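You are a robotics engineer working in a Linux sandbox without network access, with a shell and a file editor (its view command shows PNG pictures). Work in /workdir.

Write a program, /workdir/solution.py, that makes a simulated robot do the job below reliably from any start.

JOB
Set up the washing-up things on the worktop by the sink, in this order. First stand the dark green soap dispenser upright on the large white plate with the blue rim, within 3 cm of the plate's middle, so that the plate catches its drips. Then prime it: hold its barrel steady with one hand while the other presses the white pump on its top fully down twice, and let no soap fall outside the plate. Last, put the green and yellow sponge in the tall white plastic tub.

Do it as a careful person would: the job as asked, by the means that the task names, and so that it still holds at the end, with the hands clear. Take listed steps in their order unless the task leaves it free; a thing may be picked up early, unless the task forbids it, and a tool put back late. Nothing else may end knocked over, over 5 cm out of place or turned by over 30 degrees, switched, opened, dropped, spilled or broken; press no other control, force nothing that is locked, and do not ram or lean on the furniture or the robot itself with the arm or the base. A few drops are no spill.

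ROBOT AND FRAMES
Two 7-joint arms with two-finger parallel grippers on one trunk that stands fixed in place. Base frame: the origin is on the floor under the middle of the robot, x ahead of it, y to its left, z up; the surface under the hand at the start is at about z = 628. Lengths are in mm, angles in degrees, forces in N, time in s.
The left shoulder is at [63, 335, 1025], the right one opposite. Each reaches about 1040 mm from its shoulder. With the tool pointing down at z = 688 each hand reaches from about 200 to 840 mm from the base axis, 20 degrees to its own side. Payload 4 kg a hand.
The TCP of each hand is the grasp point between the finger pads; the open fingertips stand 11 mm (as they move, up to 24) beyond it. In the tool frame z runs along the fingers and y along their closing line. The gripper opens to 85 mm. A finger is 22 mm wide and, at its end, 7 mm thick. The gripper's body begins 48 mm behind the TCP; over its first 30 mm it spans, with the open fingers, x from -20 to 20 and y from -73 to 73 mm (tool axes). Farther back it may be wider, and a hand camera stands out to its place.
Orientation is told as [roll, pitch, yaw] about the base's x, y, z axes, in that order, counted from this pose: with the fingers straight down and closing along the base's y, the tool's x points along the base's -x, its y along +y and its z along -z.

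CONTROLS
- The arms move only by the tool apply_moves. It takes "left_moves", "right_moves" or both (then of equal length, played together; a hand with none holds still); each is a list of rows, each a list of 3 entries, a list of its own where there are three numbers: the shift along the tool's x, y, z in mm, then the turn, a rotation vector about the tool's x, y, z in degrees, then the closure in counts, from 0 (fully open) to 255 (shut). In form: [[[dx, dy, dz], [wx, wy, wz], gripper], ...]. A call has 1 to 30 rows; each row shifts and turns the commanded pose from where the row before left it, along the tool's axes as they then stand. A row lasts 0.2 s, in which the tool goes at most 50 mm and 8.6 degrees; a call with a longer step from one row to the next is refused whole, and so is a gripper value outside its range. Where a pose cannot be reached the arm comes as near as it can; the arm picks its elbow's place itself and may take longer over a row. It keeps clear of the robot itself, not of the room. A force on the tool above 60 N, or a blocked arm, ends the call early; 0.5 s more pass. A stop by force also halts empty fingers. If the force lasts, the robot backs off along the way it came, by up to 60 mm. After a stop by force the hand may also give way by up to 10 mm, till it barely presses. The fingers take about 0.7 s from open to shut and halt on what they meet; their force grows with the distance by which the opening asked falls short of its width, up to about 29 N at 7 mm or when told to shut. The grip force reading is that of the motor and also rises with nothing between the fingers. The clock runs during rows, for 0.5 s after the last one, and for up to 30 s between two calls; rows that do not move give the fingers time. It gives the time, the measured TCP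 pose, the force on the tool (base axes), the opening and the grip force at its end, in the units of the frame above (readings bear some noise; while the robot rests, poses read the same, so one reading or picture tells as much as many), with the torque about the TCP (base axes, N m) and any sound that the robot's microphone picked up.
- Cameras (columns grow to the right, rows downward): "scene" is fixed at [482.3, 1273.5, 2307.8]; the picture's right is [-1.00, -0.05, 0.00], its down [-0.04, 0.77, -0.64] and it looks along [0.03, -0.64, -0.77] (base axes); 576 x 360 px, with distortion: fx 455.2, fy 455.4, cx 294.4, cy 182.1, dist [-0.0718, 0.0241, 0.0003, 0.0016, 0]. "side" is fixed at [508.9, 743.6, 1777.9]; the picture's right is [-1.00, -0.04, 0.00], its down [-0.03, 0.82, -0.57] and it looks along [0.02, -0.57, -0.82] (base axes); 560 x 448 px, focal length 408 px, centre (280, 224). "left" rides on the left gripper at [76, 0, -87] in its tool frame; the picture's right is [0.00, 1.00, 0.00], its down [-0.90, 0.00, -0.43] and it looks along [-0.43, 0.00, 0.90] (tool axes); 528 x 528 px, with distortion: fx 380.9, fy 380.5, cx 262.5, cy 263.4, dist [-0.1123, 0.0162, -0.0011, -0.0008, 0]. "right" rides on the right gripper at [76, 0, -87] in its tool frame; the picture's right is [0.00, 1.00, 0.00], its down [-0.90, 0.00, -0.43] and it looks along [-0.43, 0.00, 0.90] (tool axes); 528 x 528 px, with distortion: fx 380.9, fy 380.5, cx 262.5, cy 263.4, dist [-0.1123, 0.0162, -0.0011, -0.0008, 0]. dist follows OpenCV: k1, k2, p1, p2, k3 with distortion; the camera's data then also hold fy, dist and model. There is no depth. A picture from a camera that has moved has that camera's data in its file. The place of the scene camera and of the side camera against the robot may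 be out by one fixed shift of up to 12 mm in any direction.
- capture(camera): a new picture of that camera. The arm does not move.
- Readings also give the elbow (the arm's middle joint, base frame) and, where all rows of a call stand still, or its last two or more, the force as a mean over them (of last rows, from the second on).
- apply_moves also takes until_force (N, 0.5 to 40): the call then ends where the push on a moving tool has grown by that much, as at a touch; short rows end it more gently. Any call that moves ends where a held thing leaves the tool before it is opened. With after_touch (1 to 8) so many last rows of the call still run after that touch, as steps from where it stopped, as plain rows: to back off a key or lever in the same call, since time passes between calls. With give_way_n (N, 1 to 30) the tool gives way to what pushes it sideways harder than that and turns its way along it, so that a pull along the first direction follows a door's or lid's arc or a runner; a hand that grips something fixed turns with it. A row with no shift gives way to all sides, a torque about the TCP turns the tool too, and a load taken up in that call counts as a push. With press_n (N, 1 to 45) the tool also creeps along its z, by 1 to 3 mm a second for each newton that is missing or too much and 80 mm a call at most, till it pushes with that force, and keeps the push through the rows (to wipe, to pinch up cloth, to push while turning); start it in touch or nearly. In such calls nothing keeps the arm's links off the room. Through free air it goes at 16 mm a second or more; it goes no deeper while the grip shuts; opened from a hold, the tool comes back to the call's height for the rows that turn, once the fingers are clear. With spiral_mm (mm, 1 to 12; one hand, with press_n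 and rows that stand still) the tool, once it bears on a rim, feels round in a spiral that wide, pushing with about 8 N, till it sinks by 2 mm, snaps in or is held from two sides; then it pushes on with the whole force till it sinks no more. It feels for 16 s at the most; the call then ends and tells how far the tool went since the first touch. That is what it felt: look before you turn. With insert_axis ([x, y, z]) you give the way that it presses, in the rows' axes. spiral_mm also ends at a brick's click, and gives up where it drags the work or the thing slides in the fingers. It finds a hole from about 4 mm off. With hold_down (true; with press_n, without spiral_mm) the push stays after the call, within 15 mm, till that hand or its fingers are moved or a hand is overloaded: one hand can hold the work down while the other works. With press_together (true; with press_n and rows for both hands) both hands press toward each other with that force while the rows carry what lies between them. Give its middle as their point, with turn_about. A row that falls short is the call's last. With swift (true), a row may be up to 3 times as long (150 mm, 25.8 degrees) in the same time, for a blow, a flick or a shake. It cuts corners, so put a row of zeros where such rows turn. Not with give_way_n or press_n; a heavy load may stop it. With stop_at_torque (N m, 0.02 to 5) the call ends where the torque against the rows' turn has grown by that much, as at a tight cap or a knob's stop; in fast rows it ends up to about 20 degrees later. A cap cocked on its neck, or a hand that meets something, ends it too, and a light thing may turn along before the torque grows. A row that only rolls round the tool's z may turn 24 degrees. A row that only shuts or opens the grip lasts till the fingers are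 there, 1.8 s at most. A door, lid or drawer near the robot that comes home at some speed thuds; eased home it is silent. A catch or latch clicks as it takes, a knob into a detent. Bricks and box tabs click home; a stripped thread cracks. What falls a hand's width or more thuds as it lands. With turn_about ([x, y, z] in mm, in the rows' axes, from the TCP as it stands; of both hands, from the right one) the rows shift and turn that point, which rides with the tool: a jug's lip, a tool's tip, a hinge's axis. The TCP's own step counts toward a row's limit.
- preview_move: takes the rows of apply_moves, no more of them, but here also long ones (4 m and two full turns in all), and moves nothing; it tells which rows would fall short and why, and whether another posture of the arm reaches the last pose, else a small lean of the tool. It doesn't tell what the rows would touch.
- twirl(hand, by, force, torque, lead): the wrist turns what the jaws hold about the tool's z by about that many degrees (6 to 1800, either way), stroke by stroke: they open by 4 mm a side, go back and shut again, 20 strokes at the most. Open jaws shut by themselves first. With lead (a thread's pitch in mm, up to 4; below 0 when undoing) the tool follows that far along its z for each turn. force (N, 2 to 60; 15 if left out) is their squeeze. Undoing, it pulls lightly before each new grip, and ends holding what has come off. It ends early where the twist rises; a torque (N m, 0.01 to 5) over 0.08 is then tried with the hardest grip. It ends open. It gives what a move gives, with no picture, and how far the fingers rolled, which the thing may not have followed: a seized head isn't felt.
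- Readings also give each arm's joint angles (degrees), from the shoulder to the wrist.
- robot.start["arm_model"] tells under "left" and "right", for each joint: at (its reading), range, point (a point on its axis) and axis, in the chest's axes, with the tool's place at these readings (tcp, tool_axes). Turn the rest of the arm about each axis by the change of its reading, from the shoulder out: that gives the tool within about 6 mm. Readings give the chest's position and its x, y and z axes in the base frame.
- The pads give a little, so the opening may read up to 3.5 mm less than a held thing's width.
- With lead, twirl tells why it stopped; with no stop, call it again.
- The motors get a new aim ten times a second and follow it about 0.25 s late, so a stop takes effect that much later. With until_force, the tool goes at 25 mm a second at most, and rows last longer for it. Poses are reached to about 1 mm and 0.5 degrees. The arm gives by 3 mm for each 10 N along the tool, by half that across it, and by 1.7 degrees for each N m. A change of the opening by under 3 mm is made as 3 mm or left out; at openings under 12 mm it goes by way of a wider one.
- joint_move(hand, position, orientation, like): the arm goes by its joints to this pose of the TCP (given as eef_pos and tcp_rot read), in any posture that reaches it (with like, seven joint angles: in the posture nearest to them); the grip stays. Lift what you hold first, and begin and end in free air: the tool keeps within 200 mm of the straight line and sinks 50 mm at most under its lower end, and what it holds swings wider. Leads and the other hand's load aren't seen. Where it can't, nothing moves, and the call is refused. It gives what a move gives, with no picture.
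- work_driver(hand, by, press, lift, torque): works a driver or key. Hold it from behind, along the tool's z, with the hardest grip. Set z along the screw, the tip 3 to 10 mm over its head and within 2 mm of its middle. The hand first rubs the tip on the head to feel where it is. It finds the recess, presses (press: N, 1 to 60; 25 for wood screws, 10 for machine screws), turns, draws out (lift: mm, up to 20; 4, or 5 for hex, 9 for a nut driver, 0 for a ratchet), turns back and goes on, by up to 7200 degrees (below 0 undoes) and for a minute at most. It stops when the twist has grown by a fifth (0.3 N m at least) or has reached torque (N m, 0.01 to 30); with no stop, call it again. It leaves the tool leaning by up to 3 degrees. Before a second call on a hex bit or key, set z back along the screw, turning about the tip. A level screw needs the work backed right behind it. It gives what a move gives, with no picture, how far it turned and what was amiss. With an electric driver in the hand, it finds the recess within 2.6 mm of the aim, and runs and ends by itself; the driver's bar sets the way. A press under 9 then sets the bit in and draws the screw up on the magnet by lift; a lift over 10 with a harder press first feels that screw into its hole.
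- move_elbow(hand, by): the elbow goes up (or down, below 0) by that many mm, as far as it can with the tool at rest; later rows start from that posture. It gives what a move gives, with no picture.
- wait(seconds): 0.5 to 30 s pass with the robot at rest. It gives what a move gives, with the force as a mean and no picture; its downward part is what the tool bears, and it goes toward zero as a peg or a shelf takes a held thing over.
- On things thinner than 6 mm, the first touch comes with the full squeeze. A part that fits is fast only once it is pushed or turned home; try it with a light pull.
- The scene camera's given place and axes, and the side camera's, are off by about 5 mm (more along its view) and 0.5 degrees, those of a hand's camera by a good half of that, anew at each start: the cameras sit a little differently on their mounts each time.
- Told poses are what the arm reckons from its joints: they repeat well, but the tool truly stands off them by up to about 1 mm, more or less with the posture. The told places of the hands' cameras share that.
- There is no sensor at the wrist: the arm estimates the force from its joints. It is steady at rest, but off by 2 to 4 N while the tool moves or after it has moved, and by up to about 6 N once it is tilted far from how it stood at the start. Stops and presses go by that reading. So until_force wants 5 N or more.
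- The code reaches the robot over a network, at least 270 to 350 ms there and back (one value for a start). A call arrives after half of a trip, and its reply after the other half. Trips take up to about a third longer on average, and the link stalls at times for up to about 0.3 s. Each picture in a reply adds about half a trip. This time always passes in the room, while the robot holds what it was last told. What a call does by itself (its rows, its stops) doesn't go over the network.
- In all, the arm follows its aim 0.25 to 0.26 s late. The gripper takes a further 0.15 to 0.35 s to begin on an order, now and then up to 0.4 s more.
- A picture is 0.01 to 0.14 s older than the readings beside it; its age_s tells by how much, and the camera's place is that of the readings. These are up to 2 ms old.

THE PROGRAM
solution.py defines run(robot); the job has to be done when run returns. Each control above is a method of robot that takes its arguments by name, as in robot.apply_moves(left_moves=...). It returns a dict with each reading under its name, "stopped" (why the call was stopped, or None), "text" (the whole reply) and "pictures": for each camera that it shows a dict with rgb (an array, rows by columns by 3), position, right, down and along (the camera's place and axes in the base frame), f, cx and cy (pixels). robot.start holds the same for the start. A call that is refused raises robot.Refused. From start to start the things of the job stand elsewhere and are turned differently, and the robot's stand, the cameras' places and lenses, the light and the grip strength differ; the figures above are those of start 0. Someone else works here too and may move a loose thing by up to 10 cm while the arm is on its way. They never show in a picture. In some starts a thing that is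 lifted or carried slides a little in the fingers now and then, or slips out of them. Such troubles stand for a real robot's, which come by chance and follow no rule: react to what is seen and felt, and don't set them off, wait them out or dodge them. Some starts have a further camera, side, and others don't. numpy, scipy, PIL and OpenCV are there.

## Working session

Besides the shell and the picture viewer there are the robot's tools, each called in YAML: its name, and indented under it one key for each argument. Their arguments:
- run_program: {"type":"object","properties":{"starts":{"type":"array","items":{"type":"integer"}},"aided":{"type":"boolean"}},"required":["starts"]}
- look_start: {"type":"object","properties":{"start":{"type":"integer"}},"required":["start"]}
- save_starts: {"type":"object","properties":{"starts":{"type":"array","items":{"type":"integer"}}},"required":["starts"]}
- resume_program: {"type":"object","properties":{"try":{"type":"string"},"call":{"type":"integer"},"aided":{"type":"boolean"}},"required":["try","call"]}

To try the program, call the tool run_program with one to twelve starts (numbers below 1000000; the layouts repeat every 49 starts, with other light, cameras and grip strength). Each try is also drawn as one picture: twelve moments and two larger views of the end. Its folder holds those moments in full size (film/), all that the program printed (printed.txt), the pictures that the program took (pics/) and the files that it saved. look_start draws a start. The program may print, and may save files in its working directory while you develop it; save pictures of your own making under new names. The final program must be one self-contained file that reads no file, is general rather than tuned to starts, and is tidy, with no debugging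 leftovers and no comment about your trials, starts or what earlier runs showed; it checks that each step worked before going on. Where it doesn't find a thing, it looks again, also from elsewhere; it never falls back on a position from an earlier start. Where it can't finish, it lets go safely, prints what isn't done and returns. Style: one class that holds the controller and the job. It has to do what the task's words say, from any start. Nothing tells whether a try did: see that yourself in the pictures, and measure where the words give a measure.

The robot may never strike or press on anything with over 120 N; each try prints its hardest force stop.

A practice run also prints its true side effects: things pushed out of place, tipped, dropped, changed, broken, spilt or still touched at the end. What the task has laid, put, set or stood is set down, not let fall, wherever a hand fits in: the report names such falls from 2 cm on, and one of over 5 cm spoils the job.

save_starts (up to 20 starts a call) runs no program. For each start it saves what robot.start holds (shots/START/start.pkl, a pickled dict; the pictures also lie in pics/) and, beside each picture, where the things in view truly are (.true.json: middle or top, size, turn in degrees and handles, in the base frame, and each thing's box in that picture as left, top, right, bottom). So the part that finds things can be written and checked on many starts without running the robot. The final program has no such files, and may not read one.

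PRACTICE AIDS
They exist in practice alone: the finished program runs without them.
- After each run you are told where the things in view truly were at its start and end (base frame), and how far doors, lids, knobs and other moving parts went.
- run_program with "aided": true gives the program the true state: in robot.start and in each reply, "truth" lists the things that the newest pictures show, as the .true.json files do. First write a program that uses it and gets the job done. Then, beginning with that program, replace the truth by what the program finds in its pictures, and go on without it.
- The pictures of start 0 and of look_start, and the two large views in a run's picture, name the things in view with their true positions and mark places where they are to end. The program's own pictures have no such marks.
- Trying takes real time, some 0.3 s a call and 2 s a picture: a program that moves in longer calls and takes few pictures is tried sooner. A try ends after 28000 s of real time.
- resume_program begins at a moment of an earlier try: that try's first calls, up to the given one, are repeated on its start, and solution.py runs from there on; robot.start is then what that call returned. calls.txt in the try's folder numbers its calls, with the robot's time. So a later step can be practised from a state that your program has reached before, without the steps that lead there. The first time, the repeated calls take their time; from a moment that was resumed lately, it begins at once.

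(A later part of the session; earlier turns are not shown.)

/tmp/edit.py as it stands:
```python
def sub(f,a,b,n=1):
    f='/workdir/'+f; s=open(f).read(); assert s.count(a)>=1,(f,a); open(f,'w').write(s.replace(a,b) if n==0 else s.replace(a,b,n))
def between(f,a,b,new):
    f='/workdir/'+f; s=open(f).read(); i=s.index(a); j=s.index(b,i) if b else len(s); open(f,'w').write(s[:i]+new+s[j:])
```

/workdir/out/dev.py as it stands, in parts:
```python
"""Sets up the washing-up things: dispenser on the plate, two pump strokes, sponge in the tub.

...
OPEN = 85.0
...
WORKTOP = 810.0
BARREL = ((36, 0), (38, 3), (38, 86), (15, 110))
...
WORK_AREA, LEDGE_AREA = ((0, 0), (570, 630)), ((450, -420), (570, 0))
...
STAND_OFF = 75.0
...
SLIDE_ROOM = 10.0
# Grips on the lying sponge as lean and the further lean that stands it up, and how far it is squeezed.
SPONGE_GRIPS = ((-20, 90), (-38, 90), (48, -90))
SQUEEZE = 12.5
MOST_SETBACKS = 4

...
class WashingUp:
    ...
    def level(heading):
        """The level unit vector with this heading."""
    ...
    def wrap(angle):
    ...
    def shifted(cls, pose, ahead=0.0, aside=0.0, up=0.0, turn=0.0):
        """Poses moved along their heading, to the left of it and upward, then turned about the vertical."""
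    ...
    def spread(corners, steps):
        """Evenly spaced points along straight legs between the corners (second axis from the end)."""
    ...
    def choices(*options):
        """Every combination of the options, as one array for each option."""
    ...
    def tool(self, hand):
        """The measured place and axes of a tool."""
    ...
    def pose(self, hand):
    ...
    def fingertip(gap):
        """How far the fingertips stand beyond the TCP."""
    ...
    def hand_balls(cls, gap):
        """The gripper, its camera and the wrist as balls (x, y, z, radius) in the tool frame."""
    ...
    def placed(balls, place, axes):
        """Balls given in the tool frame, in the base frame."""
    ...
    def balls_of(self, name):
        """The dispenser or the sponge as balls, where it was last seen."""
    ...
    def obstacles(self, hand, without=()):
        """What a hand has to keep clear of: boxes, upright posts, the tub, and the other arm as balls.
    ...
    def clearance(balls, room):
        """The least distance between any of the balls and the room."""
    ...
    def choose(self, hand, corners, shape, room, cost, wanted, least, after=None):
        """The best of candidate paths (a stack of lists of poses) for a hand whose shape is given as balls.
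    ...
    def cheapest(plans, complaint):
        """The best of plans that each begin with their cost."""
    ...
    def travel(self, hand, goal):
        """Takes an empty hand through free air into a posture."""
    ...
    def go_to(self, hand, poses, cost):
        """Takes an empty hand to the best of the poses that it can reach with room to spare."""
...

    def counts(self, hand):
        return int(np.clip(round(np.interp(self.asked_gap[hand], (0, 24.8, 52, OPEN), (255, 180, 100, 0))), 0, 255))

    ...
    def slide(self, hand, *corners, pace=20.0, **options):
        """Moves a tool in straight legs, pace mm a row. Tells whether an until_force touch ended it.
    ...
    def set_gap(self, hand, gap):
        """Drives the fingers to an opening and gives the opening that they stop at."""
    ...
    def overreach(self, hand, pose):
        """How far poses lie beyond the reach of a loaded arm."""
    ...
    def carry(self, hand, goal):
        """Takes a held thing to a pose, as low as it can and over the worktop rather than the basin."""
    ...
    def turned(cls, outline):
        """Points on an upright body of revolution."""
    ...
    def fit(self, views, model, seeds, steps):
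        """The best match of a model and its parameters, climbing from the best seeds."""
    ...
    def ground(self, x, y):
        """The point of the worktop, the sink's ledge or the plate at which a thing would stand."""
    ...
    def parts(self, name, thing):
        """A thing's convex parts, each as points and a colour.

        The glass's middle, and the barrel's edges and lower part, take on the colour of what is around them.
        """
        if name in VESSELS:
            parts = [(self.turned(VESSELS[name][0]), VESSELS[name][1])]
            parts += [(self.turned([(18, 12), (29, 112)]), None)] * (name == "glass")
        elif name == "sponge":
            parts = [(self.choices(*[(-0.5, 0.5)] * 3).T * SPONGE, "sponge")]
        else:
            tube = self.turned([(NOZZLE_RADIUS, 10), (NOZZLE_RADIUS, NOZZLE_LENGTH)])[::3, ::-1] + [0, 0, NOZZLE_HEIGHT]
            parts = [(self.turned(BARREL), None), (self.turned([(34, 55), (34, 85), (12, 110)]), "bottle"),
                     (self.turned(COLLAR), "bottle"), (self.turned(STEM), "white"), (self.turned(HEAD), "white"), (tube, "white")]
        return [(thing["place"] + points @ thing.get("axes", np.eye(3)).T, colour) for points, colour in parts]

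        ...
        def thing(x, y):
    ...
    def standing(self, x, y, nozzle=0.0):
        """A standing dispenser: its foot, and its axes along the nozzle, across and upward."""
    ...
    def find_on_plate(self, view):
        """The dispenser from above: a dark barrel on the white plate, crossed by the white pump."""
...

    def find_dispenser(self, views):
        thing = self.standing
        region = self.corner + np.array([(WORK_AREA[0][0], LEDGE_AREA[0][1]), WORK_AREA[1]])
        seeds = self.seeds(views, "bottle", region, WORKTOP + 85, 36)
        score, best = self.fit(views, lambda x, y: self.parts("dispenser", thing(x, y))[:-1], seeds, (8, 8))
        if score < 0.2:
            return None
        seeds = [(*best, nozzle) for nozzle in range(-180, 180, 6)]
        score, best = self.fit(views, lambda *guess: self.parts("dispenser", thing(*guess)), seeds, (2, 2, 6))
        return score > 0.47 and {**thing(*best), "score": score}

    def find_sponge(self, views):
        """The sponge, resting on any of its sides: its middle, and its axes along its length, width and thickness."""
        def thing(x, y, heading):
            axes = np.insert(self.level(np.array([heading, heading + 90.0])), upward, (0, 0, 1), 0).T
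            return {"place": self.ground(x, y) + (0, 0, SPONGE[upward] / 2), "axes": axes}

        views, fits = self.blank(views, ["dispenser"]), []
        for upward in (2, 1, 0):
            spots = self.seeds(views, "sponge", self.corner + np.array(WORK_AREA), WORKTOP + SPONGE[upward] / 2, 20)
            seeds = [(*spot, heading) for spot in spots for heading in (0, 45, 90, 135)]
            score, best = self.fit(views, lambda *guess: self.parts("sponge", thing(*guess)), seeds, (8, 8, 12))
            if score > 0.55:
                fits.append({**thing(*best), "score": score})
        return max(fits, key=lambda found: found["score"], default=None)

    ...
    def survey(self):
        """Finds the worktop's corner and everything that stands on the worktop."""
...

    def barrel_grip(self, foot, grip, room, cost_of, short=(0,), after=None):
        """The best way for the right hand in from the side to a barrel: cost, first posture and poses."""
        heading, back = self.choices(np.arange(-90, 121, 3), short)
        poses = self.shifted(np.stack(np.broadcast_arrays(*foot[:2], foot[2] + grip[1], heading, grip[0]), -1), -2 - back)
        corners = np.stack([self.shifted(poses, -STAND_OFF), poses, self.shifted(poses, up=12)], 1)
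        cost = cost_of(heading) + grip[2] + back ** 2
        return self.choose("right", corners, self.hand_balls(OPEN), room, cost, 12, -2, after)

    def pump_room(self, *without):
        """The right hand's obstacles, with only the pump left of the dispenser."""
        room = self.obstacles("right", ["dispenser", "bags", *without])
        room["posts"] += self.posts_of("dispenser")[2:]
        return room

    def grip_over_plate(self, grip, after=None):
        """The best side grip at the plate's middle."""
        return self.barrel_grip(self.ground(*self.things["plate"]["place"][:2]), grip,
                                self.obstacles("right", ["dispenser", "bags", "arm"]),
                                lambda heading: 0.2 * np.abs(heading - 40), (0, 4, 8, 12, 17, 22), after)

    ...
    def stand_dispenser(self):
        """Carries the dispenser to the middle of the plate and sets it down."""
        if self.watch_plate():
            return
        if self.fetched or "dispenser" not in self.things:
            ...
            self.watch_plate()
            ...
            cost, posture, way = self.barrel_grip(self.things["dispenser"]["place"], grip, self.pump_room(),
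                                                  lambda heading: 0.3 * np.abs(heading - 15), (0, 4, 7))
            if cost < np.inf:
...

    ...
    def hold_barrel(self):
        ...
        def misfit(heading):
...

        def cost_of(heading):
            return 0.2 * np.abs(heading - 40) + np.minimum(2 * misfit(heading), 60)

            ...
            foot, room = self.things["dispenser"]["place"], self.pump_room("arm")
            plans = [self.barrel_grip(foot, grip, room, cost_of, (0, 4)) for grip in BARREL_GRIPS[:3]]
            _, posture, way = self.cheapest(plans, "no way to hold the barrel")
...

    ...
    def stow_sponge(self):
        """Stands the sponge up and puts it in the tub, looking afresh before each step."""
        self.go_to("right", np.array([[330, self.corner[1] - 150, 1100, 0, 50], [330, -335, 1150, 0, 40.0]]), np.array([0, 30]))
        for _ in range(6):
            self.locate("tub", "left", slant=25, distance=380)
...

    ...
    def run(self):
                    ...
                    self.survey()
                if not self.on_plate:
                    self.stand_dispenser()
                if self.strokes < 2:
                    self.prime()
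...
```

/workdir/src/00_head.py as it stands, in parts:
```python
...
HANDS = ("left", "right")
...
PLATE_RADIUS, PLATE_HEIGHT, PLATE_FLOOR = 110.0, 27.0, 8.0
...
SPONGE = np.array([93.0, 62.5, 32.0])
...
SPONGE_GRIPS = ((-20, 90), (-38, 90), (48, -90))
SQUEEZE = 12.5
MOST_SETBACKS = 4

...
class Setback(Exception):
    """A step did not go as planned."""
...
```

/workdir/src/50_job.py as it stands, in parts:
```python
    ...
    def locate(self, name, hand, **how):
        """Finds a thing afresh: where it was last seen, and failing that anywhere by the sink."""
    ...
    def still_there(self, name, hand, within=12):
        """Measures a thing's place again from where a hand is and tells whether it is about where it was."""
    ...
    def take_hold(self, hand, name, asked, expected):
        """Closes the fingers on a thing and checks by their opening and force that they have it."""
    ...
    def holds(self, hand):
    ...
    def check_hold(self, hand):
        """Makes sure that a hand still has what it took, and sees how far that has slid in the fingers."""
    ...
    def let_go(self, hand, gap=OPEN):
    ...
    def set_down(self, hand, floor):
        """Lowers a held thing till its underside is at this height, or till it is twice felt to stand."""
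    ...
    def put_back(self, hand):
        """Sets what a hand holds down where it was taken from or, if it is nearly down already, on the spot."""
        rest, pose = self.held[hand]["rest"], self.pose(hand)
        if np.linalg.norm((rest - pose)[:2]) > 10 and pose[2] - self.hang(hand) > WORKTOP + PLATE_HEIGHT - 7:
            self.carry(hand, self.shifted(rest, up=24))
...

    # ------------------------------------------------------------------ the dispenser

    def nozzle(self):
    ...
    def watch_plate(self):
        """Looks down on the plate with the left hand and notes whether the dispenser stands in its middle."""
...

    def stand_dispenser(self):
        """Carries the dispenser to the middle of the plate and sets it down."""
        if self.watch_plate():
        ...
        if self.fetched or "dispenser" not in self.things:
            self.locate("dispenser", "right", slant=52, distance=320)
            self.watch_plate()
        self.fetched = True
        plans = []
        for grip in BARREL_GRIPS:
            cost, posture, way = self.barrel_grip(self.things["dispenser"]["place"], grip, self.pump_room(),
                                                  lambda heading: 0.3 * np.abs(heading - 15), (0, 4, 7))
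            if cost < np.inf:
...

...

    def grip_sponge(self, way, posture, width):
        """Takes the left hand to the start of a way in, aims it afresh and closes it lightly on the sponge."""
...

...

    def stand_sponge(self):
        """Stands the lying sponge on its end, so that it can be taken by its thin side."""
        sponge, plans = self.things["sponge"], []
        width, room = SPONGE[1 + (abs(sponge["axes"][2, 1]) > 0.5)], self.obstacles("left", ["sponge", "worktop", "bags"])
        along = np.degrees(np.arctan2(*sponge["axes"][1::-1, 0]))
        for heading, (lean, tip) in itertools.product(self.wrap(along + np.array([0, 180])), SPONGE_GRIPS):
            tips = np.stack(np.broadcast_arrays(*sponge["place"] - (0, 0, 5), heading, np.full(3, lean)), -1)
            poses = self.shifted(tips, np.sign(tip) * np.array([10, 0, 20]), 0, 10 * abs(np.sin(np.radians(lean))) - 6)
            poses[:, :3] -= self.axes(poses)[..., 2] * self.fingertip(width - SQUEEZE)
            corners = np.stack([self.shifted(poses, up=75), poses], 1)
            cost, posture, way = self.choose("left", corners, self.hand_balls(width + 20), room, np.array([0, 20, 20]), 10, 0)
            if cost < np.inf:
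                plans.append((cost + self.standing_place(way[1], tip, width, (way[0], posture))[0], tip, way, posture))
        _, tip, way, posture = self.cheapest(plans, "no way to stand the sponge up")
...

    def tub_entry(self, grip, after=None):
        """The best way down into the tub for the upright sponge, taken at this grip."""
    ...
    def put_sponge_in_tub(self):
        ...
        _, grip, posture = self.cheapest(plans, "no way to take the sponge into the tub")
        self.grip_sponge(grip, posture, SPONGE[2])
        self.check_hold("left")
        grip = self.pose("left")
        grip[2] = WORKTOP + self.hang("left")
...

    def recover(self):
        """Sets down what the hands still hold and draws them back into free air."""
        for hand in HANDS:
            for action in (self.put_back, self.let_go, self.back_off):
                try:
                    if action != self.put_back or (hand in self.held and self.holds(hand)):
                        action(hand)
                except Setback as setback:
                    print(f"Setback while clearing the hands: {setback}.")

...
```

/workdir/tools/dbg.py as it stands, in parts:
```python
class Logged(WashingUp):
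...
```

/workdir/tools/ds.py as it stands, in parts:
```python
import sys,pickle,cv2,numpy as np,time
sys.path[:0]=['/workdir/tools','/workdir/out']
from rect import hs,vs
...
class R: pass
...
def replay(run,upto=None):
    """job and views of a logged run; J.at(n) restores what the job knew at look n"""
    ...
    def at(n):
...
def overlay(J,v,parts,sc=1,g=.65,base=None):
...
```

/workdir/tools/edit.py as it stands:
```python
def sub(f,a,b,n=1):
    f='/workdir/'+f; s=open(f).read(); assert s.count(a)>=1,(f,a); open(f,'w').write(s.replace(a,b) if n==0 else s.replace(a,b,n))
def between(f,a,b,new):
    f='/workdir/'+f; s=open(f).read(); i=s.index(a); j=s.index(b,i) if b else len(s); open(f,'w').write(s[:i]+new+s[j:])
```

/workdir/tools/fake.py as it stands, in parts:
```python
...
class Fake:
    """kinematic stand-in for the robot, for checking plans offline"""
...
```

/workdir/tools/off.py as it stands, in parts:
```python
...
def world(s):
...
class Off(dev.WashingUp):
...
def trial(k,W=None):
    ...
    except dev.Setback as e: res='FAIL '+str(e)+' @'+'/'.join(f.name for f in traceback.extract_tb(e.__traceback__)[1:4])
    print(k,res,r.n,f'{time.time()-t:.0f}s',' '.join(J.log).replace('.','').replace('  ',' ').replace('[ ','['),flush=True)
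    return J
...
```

```bash
cd /workdir && cat tools/x_slip.py | head -30; cat > tools/t52.py <<'E'
import sys; sys.path.insert(0,'/workdir/tools')
from ds import *
for run,ns in (('014_start52',range(2,16)),('015_start52',(10,))):
    J,V=replay(run,max(ns))
    if run[:3]=='014':
        J0,_=replay('013_start52',9); J.mount_score=J0.mount_score; J.casts=J0.casts
    for n in ns:
        J.at(n); p,A=J.tool('right'); pose=J.pose('right'); a=J.level(np.array(pose[3]))
        def th(out,down,tilt,noz):
            R=Rotation.from_rotvec(np.radians(tilt)*A[:,1]).as_matrix()@Rotation.from_euler('z',noz,degrees=True).as_matrix()
            return {'place':p+a*out+(0,0,-down)+R@(0,0,-64),'axes':R}
        s,b=J.fit([V[n]],lambda o,d,t:J.parts('dispenser',th(o,d,t,pose[3]+100))[:5],[(3,0,0)],(4,4,5))
        print(run,n,J.state['time'],J.state['right_finger_gap'],round(s,2),b)
E
python tools/t52.py
```

```text
def run(robot):
    w = Logged(robot)
    w.asked_gap["right"] = 0
    w.look("right")
    way = np.array([w.pose("right"), [761.4, -154.9, 894.5, 35, 70], [534, 31, 935, 44, 70], [585, 338, 935, 40, 70], [534, 31, 935, 44, 70], [585, 338, 935, 40, 70]])
    w.slide("right", way[1], pace=4); w.look("right")
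    for p in w.spread(way[1:], 3)[1:]:
        w.slide("right", p); w.look("right")
    w.slide("right", np.array([585, 338, 877, 40, 70.]), pace=2.5, until_force=6); w.look("right")
014_start52 2 67.2 72.9 0.77 [2.7 4.4 1.4]
014_start52 3 69.7 72.9 0.58 [2.4 2.5 5.8]
014_start52 4 72.3 72.9 0.62 [3.  6.  1.4]
014_start52 5 74.6 72.9 0.74 [4.8 4.7 2.9]
014_start52 6 77.1 72.9 0.7 [8.6 3.4 8.8]
014_start52 7 79.8 72.9 0.74 [6.1 4.4 5.6]
014_start52 8 83.1 72.9 0.72 [3.5 4.9 2. ]
014_start52 9 85.8 72.9 0.74 [10.8  4.8  8.8]
014_start52 10 89.0 72.9 0.76 [5.1 5.  3.8]
014_start52 11 91.5 72.9 0.77 [3.3 5.4 2.1]
014_start52 12 94.2 72.3 0.71 [5.5 7.6 4.4]
014_start52 13 96.6 72.3 0.76 [8.8 7.3 8.4]
014_start52 14 100.0 72.3 0.77 [5.4 8.  4.7]
014_start52 15 105.8 72.3 0.76 [3.9 7.4 3.9]
015_start52 10 68.0 72.9 0.78 [8.2 3.7 0.4]
```

```bash
cd /workdir && python tools/lk.py 015_start52 3 0.9 10o 12 13 15 16 20
```

```text
(no output)
```

View /workdir/out/a.png

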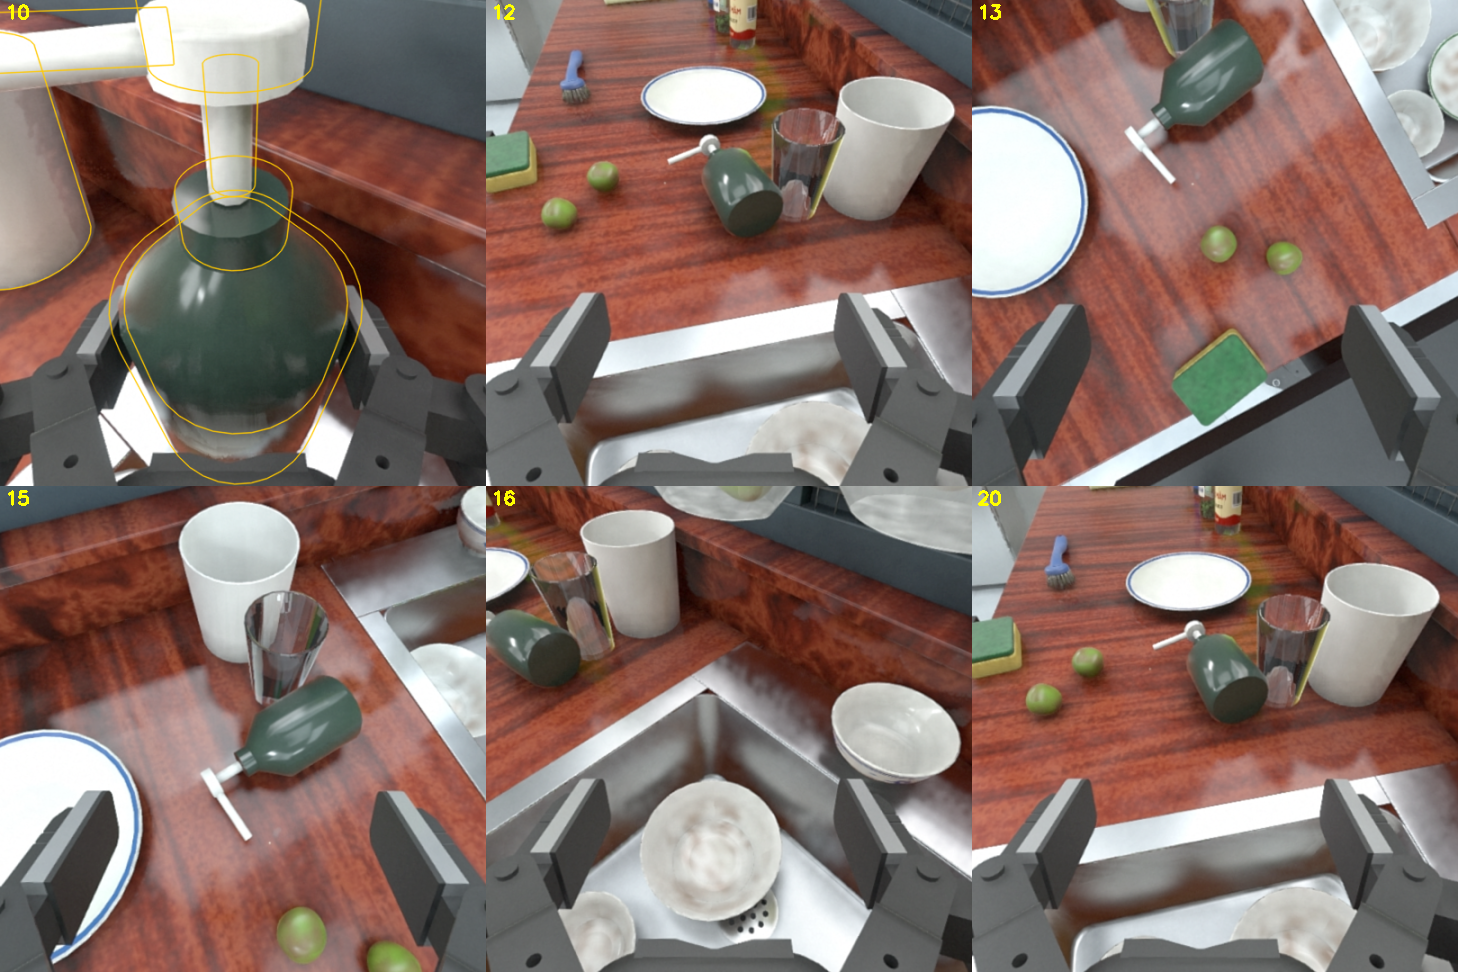

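```bash
cd /workdir/tools && cat > e.py <<'E'
from edit import *
J='src/50_job.py'; F='src/45_find.py'
between(J,"    def barrel_grip(","    def pump_room(",'''    def barrel_grip(self, foot, grip, room, cost_of, after=None):
        """The best way for the right hand in from the side to a barrel: cost, first posture and poses.

        cost_of rates the hand's heading and how far it stops short of the barrel's axis.
        """
        heading, short = self.choices(np.arange(-90, 121, 3), (0, 3, 6, 9, 14, 19, 24))
        poses = self.shifted(np.stack(np.broadcast_arrays(*foot[:2], foot[2] + grip[1], heading, grip[0]), -1), -short)
        corners = np.stack([self.shifted(poses, -STAND_OFF), poses, self.shifted(poses, up=12)], 1)
        return self.choose("right", corners, self.hand_balls(OPEN), room, cost_of(heading, short) + grip[2], 12, -2, after)

    @staticmethod
    def shallow(short):
        """The cost of gripping short of the barrel's axis, from where it is easily squeezed out of the fingers."""
        return np.where(short < 10, 8 * short ** 2, np.inf)

''')
sub(J,"lambda heading: 0.2 * np.abs(heading - 40), (0, 4, 8, 12, 17, 22), after)","lambda heading, short: 0.2 * np.abs(heading - 40) + short ** 2, after)")
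sub(J,"lambda heading: 0.3 * np.abs(heading - 15), (0, 4, 7))","lambda heading, short: 0.3 * np.abs(heading - 15) + self.shallow(short))")
sub(J,"""        def cost_of(heading):
            return 0.2 * np.abs(heading - 40) + np.minimum(2 * misfit(heading), 60)""","""        def cost_of(heading, short):
            return 0.2 * np.abs(heading - 40) + np.minimum(2 * misfit(heading), 60) + self.shallow(short)""")
sub(J,"self.barrel_grip(foot, grip, room, cost_of, (0, 4))","self.barrel_grip(foot, grip, room, cost_of)")
sub(F,"""            parts = [(self.turned(BARREL), None), (""","""            parts = [(self.turned(BARREL), None if thing["axes"][2, 2] > 0.7 else "bottle"), (""")
between(F,"    def find_dispenser(","    def find_sponge(",'''    def lying(self, x, y, heading, roll=0.0, pitch=0.0, rise=0.0):
        """A dispenser on its side, from the middle of its barrel and the heading of its pump."""
        axes = Rotation.from_euler("zyz", (roll, 90 - pitch, heading), degrees=True).as_matrix()
        return {"place": self.ground(x, y) + (0, 0, BARREL[1][0] + rise) - 50 * axes[:, 2], "axes": axes}

    def fit_dispenser(self, views, posed, seeds, steps):
        """The dispenser's best match in one kind of pose: first without its nozzle, then with it."""
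        score, best = self.fit(views, lambda *guess: self.parts("dispenser", posed(*guess))[:-1], seeds, 4 * np.array(steps))
        if score < 0.2:
            return score, None
        return self.fit(views, lambda *guess: self.parts("dispenser", posed(*guess)),
                        [(*best, nozzle) for nozzle in range(-180, 180, 6)], (*steps, 6))

    def find_dispenser(self, views):
        """The dispenser, standing or, once it has been handled, perhaps fallen over."""
        region = self.corner + np.array([(WORK_AREA[0][0], LEDGE_AREA[0][1]), WORK_AREA[1]])
        score, best = self.fit_dispenser(views, self.standing, self.seeds(views, "bottle", region, WORKTOP + 85, 36), (2, 2))
        if self.fetched and score < 0.62:
            spots = self.seeds(views, "bottle", region, WORKTOP + 45, 45)[:40]
            seeds = [(*spot, heading) for spot in spots for heading in range(0, 360, 30)]
            fallen, pose = self.fit_dispenser(views, self.lying, seeds, (2, 2, 4))
            if fallen > max(score, 0.3):
                fallen, pose = self.fit(views, lambda *guess: self.parts("dispenser", self.lying(*guess)),
                                        [(*pose, 0, 0)], (4, 4, 3, 6, 6, 8))
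                return fallen > 0.38 and {**self.lying(*pose), "score": fallen}
        return score > 0.47 and {**self.standing(*best), "score": score}

''')
E
python e.py && cd .. && tools/build.sh "" out/dev.py && cat > tools/tly.py <<'E'
import sys; sys.path.insert(0,'/workdir/tools')
from ds import *
run=sys.argv[1]; ns=list(map(int,sys.argv[2:]))
J,V=replay(run,max(ns)); J.fetched=True; ims=[]
for n in ns:
    J.at(n); t0=time.time(); t=J.find_dispenser([V[n]])
    op=J.find_on_plate(V[n])
    if t:
        a=t['axes'][:,2]; print(n,round(t['score'],2),t['place']+50*a,'head %.0f pitch %.0f'%(np.degrees(np.arctan2(a[1],a[0])),np.degrees(np.arcsin(a[2]))),t['place']+153*a,'%.1fs'%(time.time()-t0),op and round(op['score'],2))
    else: print(n,t,op and round(op['score'],2))
    im=overlay(J,V[n],J.parts('dispenser',t) if t else [],1,.8)[30:570,30:570]; im=cv2.resize(im,None,fx=.7,fy=.7,interpolation=cv2.INTER_AREA); cv2.putText(im,str(n),(5,18),0,.6,(0,255,255),2); ims.append(im)
while len(ims)%4: ims.append(ims[0]*0)
cv2.imwrite('/workdir/out/a.png',np.vstack([np.hstack(ims[i:i+4]) for i in range(0,len(ims),4)]))
E
python tools/tly.py 015_start52 9 11 12 13 14 15 16 17 18
```

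```text
9 0.82 [ 765.6 -152.3  864. ] head 0 pitch 90 [ 765.6 -152.3  967. ] 0.8s None
11 0.72 [582.4  40.3 829.3] head 100 pitch -11 [564.9 139.8 809.1] 0.9s None
12 0.46 [588.9  63.  846.4] head 101 pitch -2 [568.9 164.  842.4] 1.2s False
13 0.73 [587.7  56.8 844.7] head 102 pitch -0 [566.  157.5 844.6] 1.3s None
14 0.71 [590.3  52.2 853.4] head 102 pitch -10 [570.  151.7 835.7] 0.9s None
15 0.74 [589.4  56.1 842.7] head 101 pitch -4 [570.  157.  836.4] 1.3s None
16 False None
17 False None
18 False None
```

```bash
cd /workdir/tools && cat > e.py <<'E'
from edit import *
J='src/50_job.py'; F='src/45_find.py'; H='src/00_head.py'
between(F,"            if fallen > max(score, 0.3):","        return score > 0.47 and",'''            if fallen > max(score, 0.38):
                if np.linalg.norm(self.things["plate"]["place"][:2] - pose[:2]) < PLATE_RADIUS + 30:
                    pose = self.fit(views, lambda *guess: self.parts("dispenser", self.lying(*guess)),
                                    [(*pose, 0, 0)], (4, 4, 3, 6, 6, 8))[1]
                return pose is not None and {**self.lying(*pose), "score": fallen}
''')
sub(H,"SQUEEZE = 12.5\n","SQUEEZE = 12.5\n")
sub(J,'''    # ------------------------------------------------------------------ the dispenser
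''','''    def grip_from_above(self, hand, name, way, posture, width, asked):
        """Takes a hand to the start of a way down, aims it afresh, closes it on a thing and lifts that a little."""
        self.travel(hand, posture)
        before = self.things[name]
        if not self.still_there(name, hand):
            raise Setback(f"the {name} is no longer where it was")
        way = way[:2] + (*(self.things[name]["place"] - before["place"]), 0, 0)
        self.set_gap(hand, min(width + 20, OPEN))
        self.slide(hand, way[0] + 0.2 * (way[1] - way[0]), way[1], pace=10)
        self.take_hold(hand, name, asked, asked or width)
        self.slide(hand, self.shifted(self.pose(hand), up=25), pace=8)
        self.check_hold(hand)

    def standing_place(self, hand, name, grip, tip, gap, after=None):
        """The best way to set a lying thing on its end, once the hand at this grip has leant by tip."""
        place = self.things[name]["place"]
        ahead, aside, turn = self.choices(*[np.arange(-200, 201, 40)] * 2, np.arange(-180, 181, 20))
        poses = np.stack(np.broadcast_arrays(place[0] + ahead, place[1] + aside, WORKTOP + SPONGE[0] / 2 * (name == "sponge"),
                                             grip[3] + turn, grip[4] + tip), -1)
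        room = self.obstacles(hand, [name, "worktop", "bags"])
        columns = np.stack(np.broadcast_arrays(*poses.T[:2, :, None], WORKTOP + np.array([20, 80, 140, 200]), 38), -1)
        free, inward = self.clearance(columns, room), (poses[:, :2] - self.corner).min(1)
        cost = 0.25 * np.hypot(ahead, aside) + 0.2 * np.abs(turn) + 2 * np.maximum(42 - free, 0) + 2 * np.maximum(90 - inward, 0)
        cost += 5 * self.overreach("right", poses) * (name == "dispenser")
        cost[(free < 7) | (inward < 50) | (poses[:, 1] - self.corner[1] > WORK_AREA[1][1] - 50)] = np.inf
        poses[:, :3] -= self.axes(poses) @ ((place - grip[:3]) @ self.axes(grip))
        corners = np.stack([self.shifted(poses, up=25), poses, self.shifted(poses, -60 * np.sign(tip), 0, 20)], 1)
        return self.choose(hand, corners, self.hand_balls(gap), room, cost, 20, 5, after)

    def stand_up(self, name, grips, width, asked):
        """Stands a lying thing on its end, on a free spot of the worktop.

        Each of the grips on offer is a hand, a stack of poses, their costs and the lean that stands the thing up.
        """
        plans, gap = [], min(width + 20, OPEN)
        for hand, poses, costs, tip in grips:
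            corners = np.stack([self.shifted(poses, up=75), poses], 1)
            room = self.obstacles(hand, [name, "worktop", "bags"])
            cost, posture, way = self.choose(hand, corners, self.hand_balls(gap), room, costs, 10, 0)
            if cost < np.inf:
                cost += self.standing_place(hand, name, way[1], tip, gap, (way[0], posture))[0]
                plans.append((cost, hand, tip, way, posture))
        _, hand, tip, way, posture = self.cheapest(plans, f"no way to stand the {name} up")
        self.grip_from_above(hand, name, way, posture, width, asked)
        way = self.cheapest([self.standing_place(hand, name, self.pose(hand), tip, gap)], f"no place to stand the {name}")[2]
        self.carry(hand, way[0])
        self.check_hold(hand)
        self.set_down(hand, WORKTOP - 2 * (name == "dispenser"))
        self.let_go(hand, gap)
        self.slide(hand, way[2], pace=10)
        self.set_gap(hand, OPEN)

    # ------------------------------------------------------------------ the dispenser
''')
between(J,"    def grip_sponge(","    def tub_entry(",'''    def stand_sponge(self):
        """Stands the lying sponge on its end, so that it can be taken by its thin side."""
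        sponge, grips = self.things["sponge"], []
        width = SPONGE[1 + (abs(sponge["axes"][2, 1]) > 0.5)]
        along = np.degrees(np.arctan2(*sponge["axes"][1::-1, 0]))
        for heading, (lean, tip) in itertools.product(self.wrap(along + np.array([0, 180])), SPONGE_GRIPS):
            tips = np.stack(np.broadcast_arrays(*sponge["place"] - (0, 0, 5), heading, np.full(3, lean)), -1)
            poses = self.shifted(tips, np.sign(tip) * np.array([10, 0, 20]), 0, 10 * abs(np.sin(np.radians(lean))) - 6)
            poses[:, :3] -= self.axes(poses)[..., 2] * self.fingertip(width - SQUEEZE)
            grips.append(("left", poses, np.array([0, 20, 20]), tip))
        self.stand_up("sponge", grips, width, width - SQUEEZE)

''')
sub(J,'''        self.grip_sponge(grip, posture, SPONGE[2])
        self.check_hold("left")
''','''        self.grip_from_above("left", "sponge", grip, posture, SPONGE[2], SPONGE[2] - SQUEEZE)
''')
sub(J,'''    def stand_dispenser(self):
''','''    def right_dispenser(self):
        """Stands the fallen dispenser up again."""
        self.locate("dispenser", "left")
        foot, axis = self.things["dispenser"]["place"], self.things["dispenser"]["axes"][:, 2]
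        if axis[2] > 0.7:
            return
        self.on_plate, grips, heights = False, [], np.array([54, 62, 70])
        for hand, lean in itertools.product(HANDS, (-10, -20, -32)):
            poses = np.stack(np.broadcast_arrays(*(foot + np.outer(heights, axis)).T, np.degrees(np.arctan2(*axis[1::-1])), lean), -1)
            poses[:, :3] -= self.axes(poses)[..., 2] * max(-20 - lean, 0) / 4
            grips.append((hand, poses, 2 * (heights - 54) + abs(lean + 20), 90 - np.degrees(np.arcsin(axis[2]))))
        self.stand_up("dispenser", grips, 73.5, 0)

    def stand_dispenser(self):
''')
sub(J,'''            self.locate("dispenser", "right", slant=52, distance=320)
            self.watch_plate()
''','''            self.locate("dispenser", "right", slant=52, distance=320)
            if self.fallen():
                self.right_dispenser()
                self.park("left")
                self.locate("dispenser", "right", slant=52, distance=320)
            self.watch_plate()
''')
E
python e.py && cd .. && grep -n "park\|fallen" src/*.py
```

```text
src/45_find.py:96:        """The dispenser, standing or, once it has been handled, perhaps fallen over."""
src/45_find.py:102:            fallen, pose = self.fit_dispenser(views, self.lying, seeds, (2, 2, 4))
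src/45_find.py:103:            if fallen > max(score, 0.38):
src/45_find.py:107:                return pose is not None and {**self.lying(*pose), "score": fallen}
src/50_job.py:267:        """Stands the fallen dispenser up again."""
src/50_job.py:285:            if self.fallen():
src/50_job.py:287:                self.park("left")
```

```bash
cd /workdir/tools && cat > e.py <<'E'
from edit import *
J='src/50_job.py'; F='src/45_find.py'; H='src/00_head.py'; M='src/30_move.py'
sub(J,'''            if self.fallen():
                self.right_dispenser()
                self.park("left")
                self.locate("dispenser", "right", slant=52, distance=320)
''','''            if self.fallen():
                raise Setback("the dispenser has fallen over")
''')
between(J,"    def right_dispenser(","        for hand, lean in itertools.product(HANDS",'''    def fallen(self):
        return "dispenser" in self.things and self.things["dispenser"]["axes"][2, 2] < 0.7

    def right_dispenser(self):
        """Stands the fallen dispenser up again, with whichever hand can."""
        self.on_plate = False
        self.park("right")
        self.locate("dispenser", "left")
        if not self.fallen():
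            return
        self.park("left")
        foot, axis = self.things["dispenser"]["place"], self.things["dispenser"]["axes"][:, 2]
        grips, heights = [], np.array([54, 62, 70])
''')
sub(J,'''        self.go_to("right", np.array([[330, self.corner[1] - 150, 1100, 0, 50], [330, -335, 1150, 0, 40.0]]), np.array([0, 30]))
''','''        self.park("right")
''')
sub(J,'''                if not self.on_plate:
                    self.stand_dispenser()
''','''                if self.fallen():
                    self.right_dispenser()
                if not self.on_plate:
                    self.stand_dispenser()
''')
sub(M,'''    def counts(self, hand):''','''    def park(self, hand):
        """Takes an empty hand out of the other one's way."""
        aside, rise = self.choices((0, -60, 60), (0, 50))
        home = np.array([330, self.arms[hand]["point"][1, 1], WORKTOP + 320, 0, 45])
        self.go_to(hand, self.shifted(np.tile(home, (len(rise), 1)), 0, aside, rise), np.abs(aside) + rise)

    def counts(self, hand):''')
sub(H,"MOST_SETBACKS = 4","MOST_SETBACKS = 8")
E
python e.py && cd .. && tools/build.sh "" out/dev.py && cat > tools/tlie.py <<'E'
import sys; sys.path.insert(0,'/workdir/tools')
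from off import *
rng=np.random.default_rng(int(sys.argv[1])); 
for i in range(int(sys.argv[2])):
    k=int(rng.integers(49)); W=world(k)
    r=Fake(k); J=Off(r); r.job=J; J.W=W; J.log=[]; J.survey(); t=time.time()
    while True:
        u=rng.uniform(0,1); p=W[1]['plate']['place'][:2]*u+(W[0]+(330,60))*(1-u)+rng.normal(0,40,2); h=rng.uniform(-180,180)
        d=J.lying(*p,h,60)
        J.things['dispenser']=d
        c=J.clearance(J.balls_of('dispenser'),J.obstacles('left',['dispenser','worktop','plate','arm']))
        if c>0 and p[1]>W[0][1]+20: break
    try: J.right_dispenser(); up=J.things['dispenser']['axes'][2,2]; J.log.append(f'up{up*100:.0f} at{J.things["dispenser"]["place"]}'); J.find_on_plate=lambda v: J.things['dispenser']; J.fetched=True; J.stand_dispenser(); res='ok'
    except dev.Setback as e: res='FAIL '+str(e)+' @'+'/'.join(f.name for f in traceback.extract_tb(e.__traceback__)[1:4])
    print(k,p,round(h),round(float(c)),res,f'{time.time()-t:.0f}s',' '.join(J.log).replace('.','').replace('  ',' ').replace('[ ','['),flush=True)
E
(python tools/tlie.py 1 12 > out/l1.txt 2>&1 &) ; python tools/tlie.py 2 12; sleep 5; cat out/l1.txt
```

```text
41 [559. 276.] -81 101 ok 4s d[-81 -32] >[-81 58]o190 up100 at[471 206 808] d[21 70] >[42 70]o0
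12 [646. 270.] -24 5 ok 4s d[-24 -10] >[-64 80]o277 up100 at[401 251 808] d[39 70] >[51 70]o0
33 [564. 237.] 66 38 ok 4s d[66 -20] >[66 70]o218 up100 at[544 271 808] d[6 70] >[42 70]o0
32 [530.  63.] 4 39 ok 4s d[4 -10] >[-36 80]o189 up100 at[680 260 808] d[-3 70] >[-30 70]o0
33 [517. 414.] -10 85 FAIL no way to stand the dispenser up @right_dispenser/stand_up/cheapest 0s 
43 [654. 197.] -107 31 ok 4s d[-107 -20] >[-67 70]o205 up100 at[669 204 808] d[33 70] >[45 70]o0
22 [677. 272.] -34 69 ok 4s d[-34 -10] >[-34 80]o232 up100 at[715 179 808] d[15 70] >[42 70]o0
43 [799. 346.] 171 13 ok 4s d[171 -32] >[51 58]o204 up100 at[648 218 808] d[42 70] >[45 70]o0
38 [523. 194.] -118 29 ok 4s d[-118 -32] >[-98 58]o188 up100 at[547 118 808] d[30 70] >[42 70]o0
29 [665. 209.] 27 19 ok 4s d[27 -10] >[-93 80]o193 up100 at[460 306 808] d[27 70] >[42 70]o0
43 [648. 142.] 68 44 ok 4s d[68 -10] >[48 80]o338 up100 at[590 96 808] d[24 70] >[45 70]o0
30 [588. 136.] 154 35 ok 5s d[154 -20] >[14 70]o192 up100 at[633 153 813] d[27 70] >[42 70]o0
23 [546. 411.] -68 66 ok 4s d[-68 -32] >[-68 58]o193 up100 at[567 298 808] d[15 70] >[51 70]o0
25 [535. 190.] 18 23 ok 4s d[18 -10] >[78 80]o189 up100 at[528 255 808] d[15 70] >[45 70]o0
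4 [570. 292.] 104 66 ok 4s d[104 -20] >[64 70]o195 up100 at[542 244 808] d[15 70] >[45 70]o0
1 [565. 218.] 169 24 ok 5s d[169 -20] >[89 70]o190 up100 at[494 248 808] d[18 70] >[42 70]o0
20 [532.  -9.] 41 4 FAIL no way to stand the dispenser up @right_dispenser/stand_up/cheapest 0s 
25 [555. 384.] -15 121 ok 4s d[-15 -32] >[-35 58]o192 up100 at[667 316 808] d[15 70] >[42 70]o0
18 [493.  59.] -86 13 FAIL no way to stand the dispenser up @right_dispenser/stand_up/cheapest 0s 
3 [582. 284.] 91 134 ok 4s d[91 -32] >[71 58]o191 up100 at[543 154 808] d[63 70] >[51 70]o0
2 [533. 170.] -111 48 ok 5s d[-111 -32] >[-71 58]o191 up100 at[551 377 808] d[15 70] >[72 70]o0
7 [600. 310.] 128 70 ok 4s d[128 -32] >[68 58]o203 up100 at[590 150 808] d[42 70] >[48 70]o0
32 [568.  99.] 151 19 ok 5s d[151 -32] >[131 58]o189 up100 at[411 -5 813] d[-48 60] >[3 60]o0
42 [561. 186.] -157 12 ok 4s d[-157 -32] >[-117  58]o188 up100 at[527 165 808] d[63 70] >[48 70]o0
```

```bash
cd /workdir && cat > tools/tlie2.py <<'E'
import sys; sys.path.insert(0,'/workdir/tools')
from off import *
for k,p,h in ((33,(517,414),-10),(20,(532,-9),41),(18,(493,59),-86)):
    W=world(k); r=Fake(k); J=Off(r); r.job=J; J.W=W; J.log=[]; J.survey(); J.things['dispenser']=J.lying(*p,h,60)
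    print(k,{n:t['place'] for n,t in J.things.items()},J.corner)
    oc=J.choose
    def ch(hand,corners,shape,room,*a):
        r=oc(hand,corners,shape,room,*a)
        if len(corners)==3:
            pa=J.spread(corners,4); print(hand,corners[0,1],r[0],J.clearance(J.placed(shape,pa[...,:3],J.axes(pa)),room).min(-1))
        elif len(corners)>1000: print('   place',r[0])
        return r
    J.choose=ch
    try: J.right_dispenser()
    except dev.Setback as e: print(e)
E
python tools/tlie2.py | grep -v "^right"
```

```text
33 {'plate': array([550., 489., 810.]), 'dispenser': array([468., 423., 848.]), 'tub': array([746., 293., 810.]), 'sponge': array([351., 349., 826.]), 'glass': array([650., 144., 810.]), 'bowl': array([ 767., -281.,  814.])} [251. -46.]
left [521. 413. 848. -10. -10.] inf [-2. -2. -2.]
left [521. 413. 848. -10. -20.] inf [-2. -2. -2.]
left [523. 413. 851. -10. -32.] inf [-0. -0. -0.]
no way to stand the dispenser up
20 {'plate': array([540., 331., 810.]), 'dispenser': array([494., -42., 848.]), 'tub': array([747., 298., 810.]), 'sponge': array([492., 156., 826.]), 'glass': array([650.,  98., 810.]), 'bowl': array([ 767., -331.,  814.])} [251. -96.]
left [535.  -6. 848.  41. -10.] inf [ -6. -14. -20.]
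left [535.  -6. 848.  41. -20.] inf [-19. -27. -35.]
left [536.  -5. 851.  41. -32.] inf [-31. -39. -47.]
no way to stand the dispenser up
18 {'plate': array([520., 211., 810.]), 'dispenser': array([490., 109., 848.]), 'tub': array([757., 132., 810.]), 'sponge': array([297.,   0., 826.]), 'glass': array([650., -20., 810.]), 'bowl': array([ 767., -431.,  814.])} [ 251. -196.]
left [493.  55. 848. -86. -10.] inf [-5. -5. -5.]
left [493.  55. 848. -86. -20.] inf [-5. -5. -5.]
left [493.  53. 851. -86. -32.] inf [-5. -5. -5.]
no way to stand the dispenser up
```

```bash
cd /workdir/tools && cat > e.py <<'E'
from edit import *
J='src/50_job.py'; F='src/45_find.py'; H='src/00_head.py'; M='src/30_move.py'
between(J,"        foot, axis = self.things[\"dispenser\"][\"place\"], self.things[\"dispenser\"][\"axes\"][:, 2]\n        grips","        self.stand_up(\"dispenser\"",'''        foot, axis = self.things["dispenser"]["place"], self.things["dispenser"]["axes"][:, 2]
        along, pitch = np.degrees(np.arctan2(*axis[1::-1])), np.degrees(np.arcsin(axis[2]))
        grips, (height, short) = [], self.choices((54, 62, 70), (0, 5))
        for hand, (lean, tip) in itertools.product(HANDS, FALLEN_GRIPS):
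            heading = self.wrap(along + 90 - tip)
            poses = np.stack(np.broadcast_arrays(*(foot + np.outer(height, axis)).T, heading, lean + np.sign(tip) * pitch), -1)
            poses[:, :3] -= self.axes(poses)[..., 2] * (short[:, None] + max(abs(lean) - 20, 0) / 4)
            grips.append((hand, poses, 2 * (height - 54) + abs(lean + 20) + self.shallow(short), tip - np.sign(tip) * pitch))
''')
sub(H,"# Grips on the lying sponge as lean and the further lean that stands it up, and how far it is squeezed.\n","# Grips on a lying thing as lean and the further lean that stands it up, and how far the sponge is squeezed.\nFALLEN_GRIPS = ((-10, 90), (-20, 90), (-32, 90), (32, -90))\n")
sub(J,"room, costs, 10, 0)","room, costs, 10, -3)")
E
python e.py && cd .. && tools/build.sh "" out/dev.py && python tools/tlie2.py | grep -v "^right" && tools/build.sh tools/dbg.py && sed -n 26,34p runs/015_start52/calls.txt
```

```text
33 {'plate': array([550., 489., 810.]), 'dispenser': array([468., 423., 848.]), 'tub': array([746., 293., 810.]), 'sponge': array([351., 349., 826.]), 'glass': array([650., 144., 810.]), 'bowl': array([ 767., -281.,  814.])} [251. -46.]
   place 74.03623183734932
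   place 59.684901283983145
   place 52.63099128794853
   place 71.99810070117702
   place 52.28797397203222
20 {'plate': array([540., 331., 810.]), 'dispenser': array([494., -42., 848.]), 'tub': array([747., 298., 810.]), 'sponge': array([492., 156., 826.]), 'glass': array([650.,  98., 810.]), 'bowl': array([ 767., -331.,  814.])} [251. -96.]
   place 110.3040592654371
   place 121.8061731143471
18 {'plate': array([520., 211., 810.]), 'dispenser': array([490., 109., 848.]), 'tub': array([757., 132., 810.]), 'sponge': array([297.,   0., 826.]), 'glass': array([650., -20., 810.]), 'bowl': array([ 767., -431.,  814.])} [ 251. -196.]
   place 41.776200572060176
   place 63.729035290392275
   place 59.3181927826048
   place 88.1329793213476
   place 42.01157236472497
26 68.3 s capture
27 73.7 s apply_moves
28 75.3 s apply_moves
29 76.3 s apply_moves
30 78.4 s apply_moves
31 81.5 s apply_moves
32 82.6 s joint_move
33 83.0 s capture
34 86.9 s joint_move
```

```bash
cd /workdir && cat > tools/x_lie.py <<'E'


def run(robot):
    w = Logged(robot)
    w.fetched = True
    w.run()
E
cat src/*.py tools/dbg.py tools/x_lie.py > solution.py
```

```text
(no output)
```

resume_program:
  try: "015_start52"
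  call: 32

```text
start 52: the program crashed; ended at 83 s after 0 calls; force stops 0; side effects: soap tipped; picture: runs/016_start52/film.png
truly, at the start (base frame, mm): dish soap dispenser middle [764.0, -154.0, 875.0], turned -134.0 degrees; dinner plate middle [587.0, 340.0, 824.0], turned -179.0 degrees; soap pump middle [757.0, -148.0, 965.0], slid to -0.0 (shut 0.0, open 14.0); sponge middle [284.0, 208.0, 826.0]; white tub middle [755.0, 55.0, 875.0], turned -90.0 degrees; sink tap spout middle [692.0, -562.0, 1154.0], turned to 0.0 degrees (shut 0.0, open 60.0); muddy lime middle [420.0, 135.0, 829.0], turned -90.0 degrees; muddy lime middle [370.0, 75.0, 828.0], turned -90.0 degrees
truly, at the end (base frame, mm): dish soap dispenser middle [584.0, 67.0, 846.0], turned -179.0 degrees; dinner plate middle [587.0, 340.0, 824.0], turned -179.0 degrees; soap pump middle [559.0, 154.0, 842.0], slid to -0.0 (shut 0.0, open 14.0); sponge middle [284.0, 208.0, 826.0]; white tub middle [755.0, 55.0, 875.0], turned -90.0 degrees; tall glass middle [658.0, 47.0, 868.0], turned -95.0 degrees; bag of chayote middle [745.0, -120.0, 1234.0], turned -90.0 degrees; muddy lime middle [370.0, 75.0, 828.0], turned -90.0 degrees; muddy lime middle [420.0, 135.0, 829.0], turned -90.0 degrees; opened fish sauce bottle cap middle [720.0, 610.0, 1004.0], turned -90.0 degrees; bag of lemons middle [744.0, -298.0, 1236.0], turned -90.0 degrees; dish brush middle [350.0, 510.0, 830.0], turned -85.0 degrees; opened fish sauce bottle middle [720.0, 610.0, 910.0], turned -90.0 degrees; rice bowl middle [765.0, -332.0, 842.0], turned -90.0 degrees; rice bowl middle [440.0, -222.0, 656.0], turned -90.0 degrees; noodle bowl middle [610.0, -243.0, 668.0], turned -90.0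 degrees
truly, parts that move: soap pump slides from 0 (shut) to 14 (open) mm: -0 at the start, -0 to -0 on the way, -0 at the end; sink tap spout turns from 0 (shut) to 60 (open) degrees: 0 at the start, 0 to 0 on the way, 0 at the end; sink tap lever turns from 0 (shut) to 40 (open) degrees: -0 at the start, -0 to -0 on the way, -0 at the end
Traceback (most recent call last):
  File "solution.py", line 1493, in run
    w.run()
    ~~~~~^^
  File "solution.py", line 1408, in run
    self.survey()
    ~~~~~~~~~~~^^
  File "solution.py", line 904, in survey
    views = [self.view(hand, self.robot.start["pictures"][hand]) for hand in HANDS if self.state is self.robot.start]
                             ~~~~~~~~~~~~~~~~~~~~~~~~~~~~^^^^^^
KeyError: 'left'
```

```bash
cd /workdir && sed -i 's/    w.fetched = True/    w.fetched = True; w.state = dict(w.state)/' tools/x_lie.py && cat src/*.py tools/dbg.py tools/x_lie.py > solution.py
```

```text
(no output)
```

resume_program:
  try: "015_start52"
  call: 32

```text
start 52: the program ran to its end; ended at 120 s after 32 calls; force stops 0; side effects: soap tipped; picture: runs/017_start52/film.png
truly, at the start (base frame, mm): dish soap dispenser middle [764.0, -154.0, 875.0], turned -134.0 degrees; dinner plate middle [587.0, 340.0, 824.0], turned -179.0 degrees; soap pump middle [757.0, -148.0, 965.0], slid to -0.0 (shut 0.0, open 14.0); sponge middle [284.0, 208.0, 826.0]; white tub middle [755.0, 55.0, 875.0], turned -90.0 degrees; sink tap spout middle [692.0, -562.0, 1154.0], turned to 0.0 degrees (shut 0.0, open 60.0); muddy lime middle [420.0, 135.0, 829.0], turned -90.0 degrees; muddy lime middle [370.0, 75.0, 828.0], turned -90.0 degrees
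truly, at the end (base frame, mm): dish soap dispenser middle [584.0, 67.0, 846.0], turned -179.0 degrees; dinner plate middle [587.0, 340.0, 824.0], turned -179.0 degrees; soap pump middle [559.0, 154.0, 842.0], slid to -0.0 (shut 0.0, open 14.0); sponge middle [284.0, 208.0, 826.0]; white tub middle [755.0, 55.0, 875.0], turned -90.0 degrees; tall glass middle [658.0, 47.0, 868.0], turned -95.0 degrees; bag of chayote middle [745.0, -120.0, 1234.0], turned -90.0 degrees; muddy lime middle [370.0, 75.0, 828.0], turned -90.0 degrees; muddy lime middle [420.0, 135.0, 829.0], turned -90.0 degrees; bag of lemons middle [744.0, -298.0, 1236.0], turned -90.0 degrees; rice bowl middle [765.0, -332.0, 842.0], turned -90.0 degrees; rice bowl middle [440.0, -222.0, 656.0], turned -90.0 degrees; noodle bowl middle [610.0, -243.0, 668.0], turned -90.0 degrees
truly, parts that move: soap pump slides from 0 (shut) to 14 (open) mm: -0 at the start, -0 to -0 on the way, -0 at the end; sink tap spout turns from 0 (shut) to 60 (open) degrees: 0 at the start, 0 to 0 on the way, 0 at the end
Setback: no free place for the left hand.
Setback: no free place for the left hand.
Setback: no free place for the left hand.
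Setback: no free place for the left hand.
Setback: no free place for the left hand.
Setback: no free place for the left hand.
Setback: no free place for the left hand.
Setback: no free place for the left hand.
Not finished: the dispenser is not on the plate; the dispenser is not primed; the sponge is not in the tub
```

```bash
cd /workdir/tools && cat > e.py <<'E'
from edit import *
J='src/50_job.py'
between(J,"    def recover(","    def run(",'''    def recover(self):
        """Sets down what the hands still hold and draws them back into free air."""
        for action, hand in itertools.product((self.put_back, self.let_go, self.back_off, self.park), HANDS):
            try:
                action(hand)
            except Setback as setback:
                print(f"Setback while clearing the hands: {setback}.")

''')
sub(J,'''        rest, pose = self.held[hand]["rest"], self.pose(hand)
''','''        if hand not in self.held or not self.holds(hand):
            return
        rest, pose = self.held[hand]["rest"], self.pose(hand)
''')
sub(J,'''        self.on_plate = False
        self.park("right")
        self.locate("dispenser", "left")''','''        self.on_plate = False
        self.locate("dispenser", "left")''')
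E
python e.py && cd .. && cat src/*.py tools/dbg.py tools/x_lie.py > solution.py
```

```text
(no output)
```

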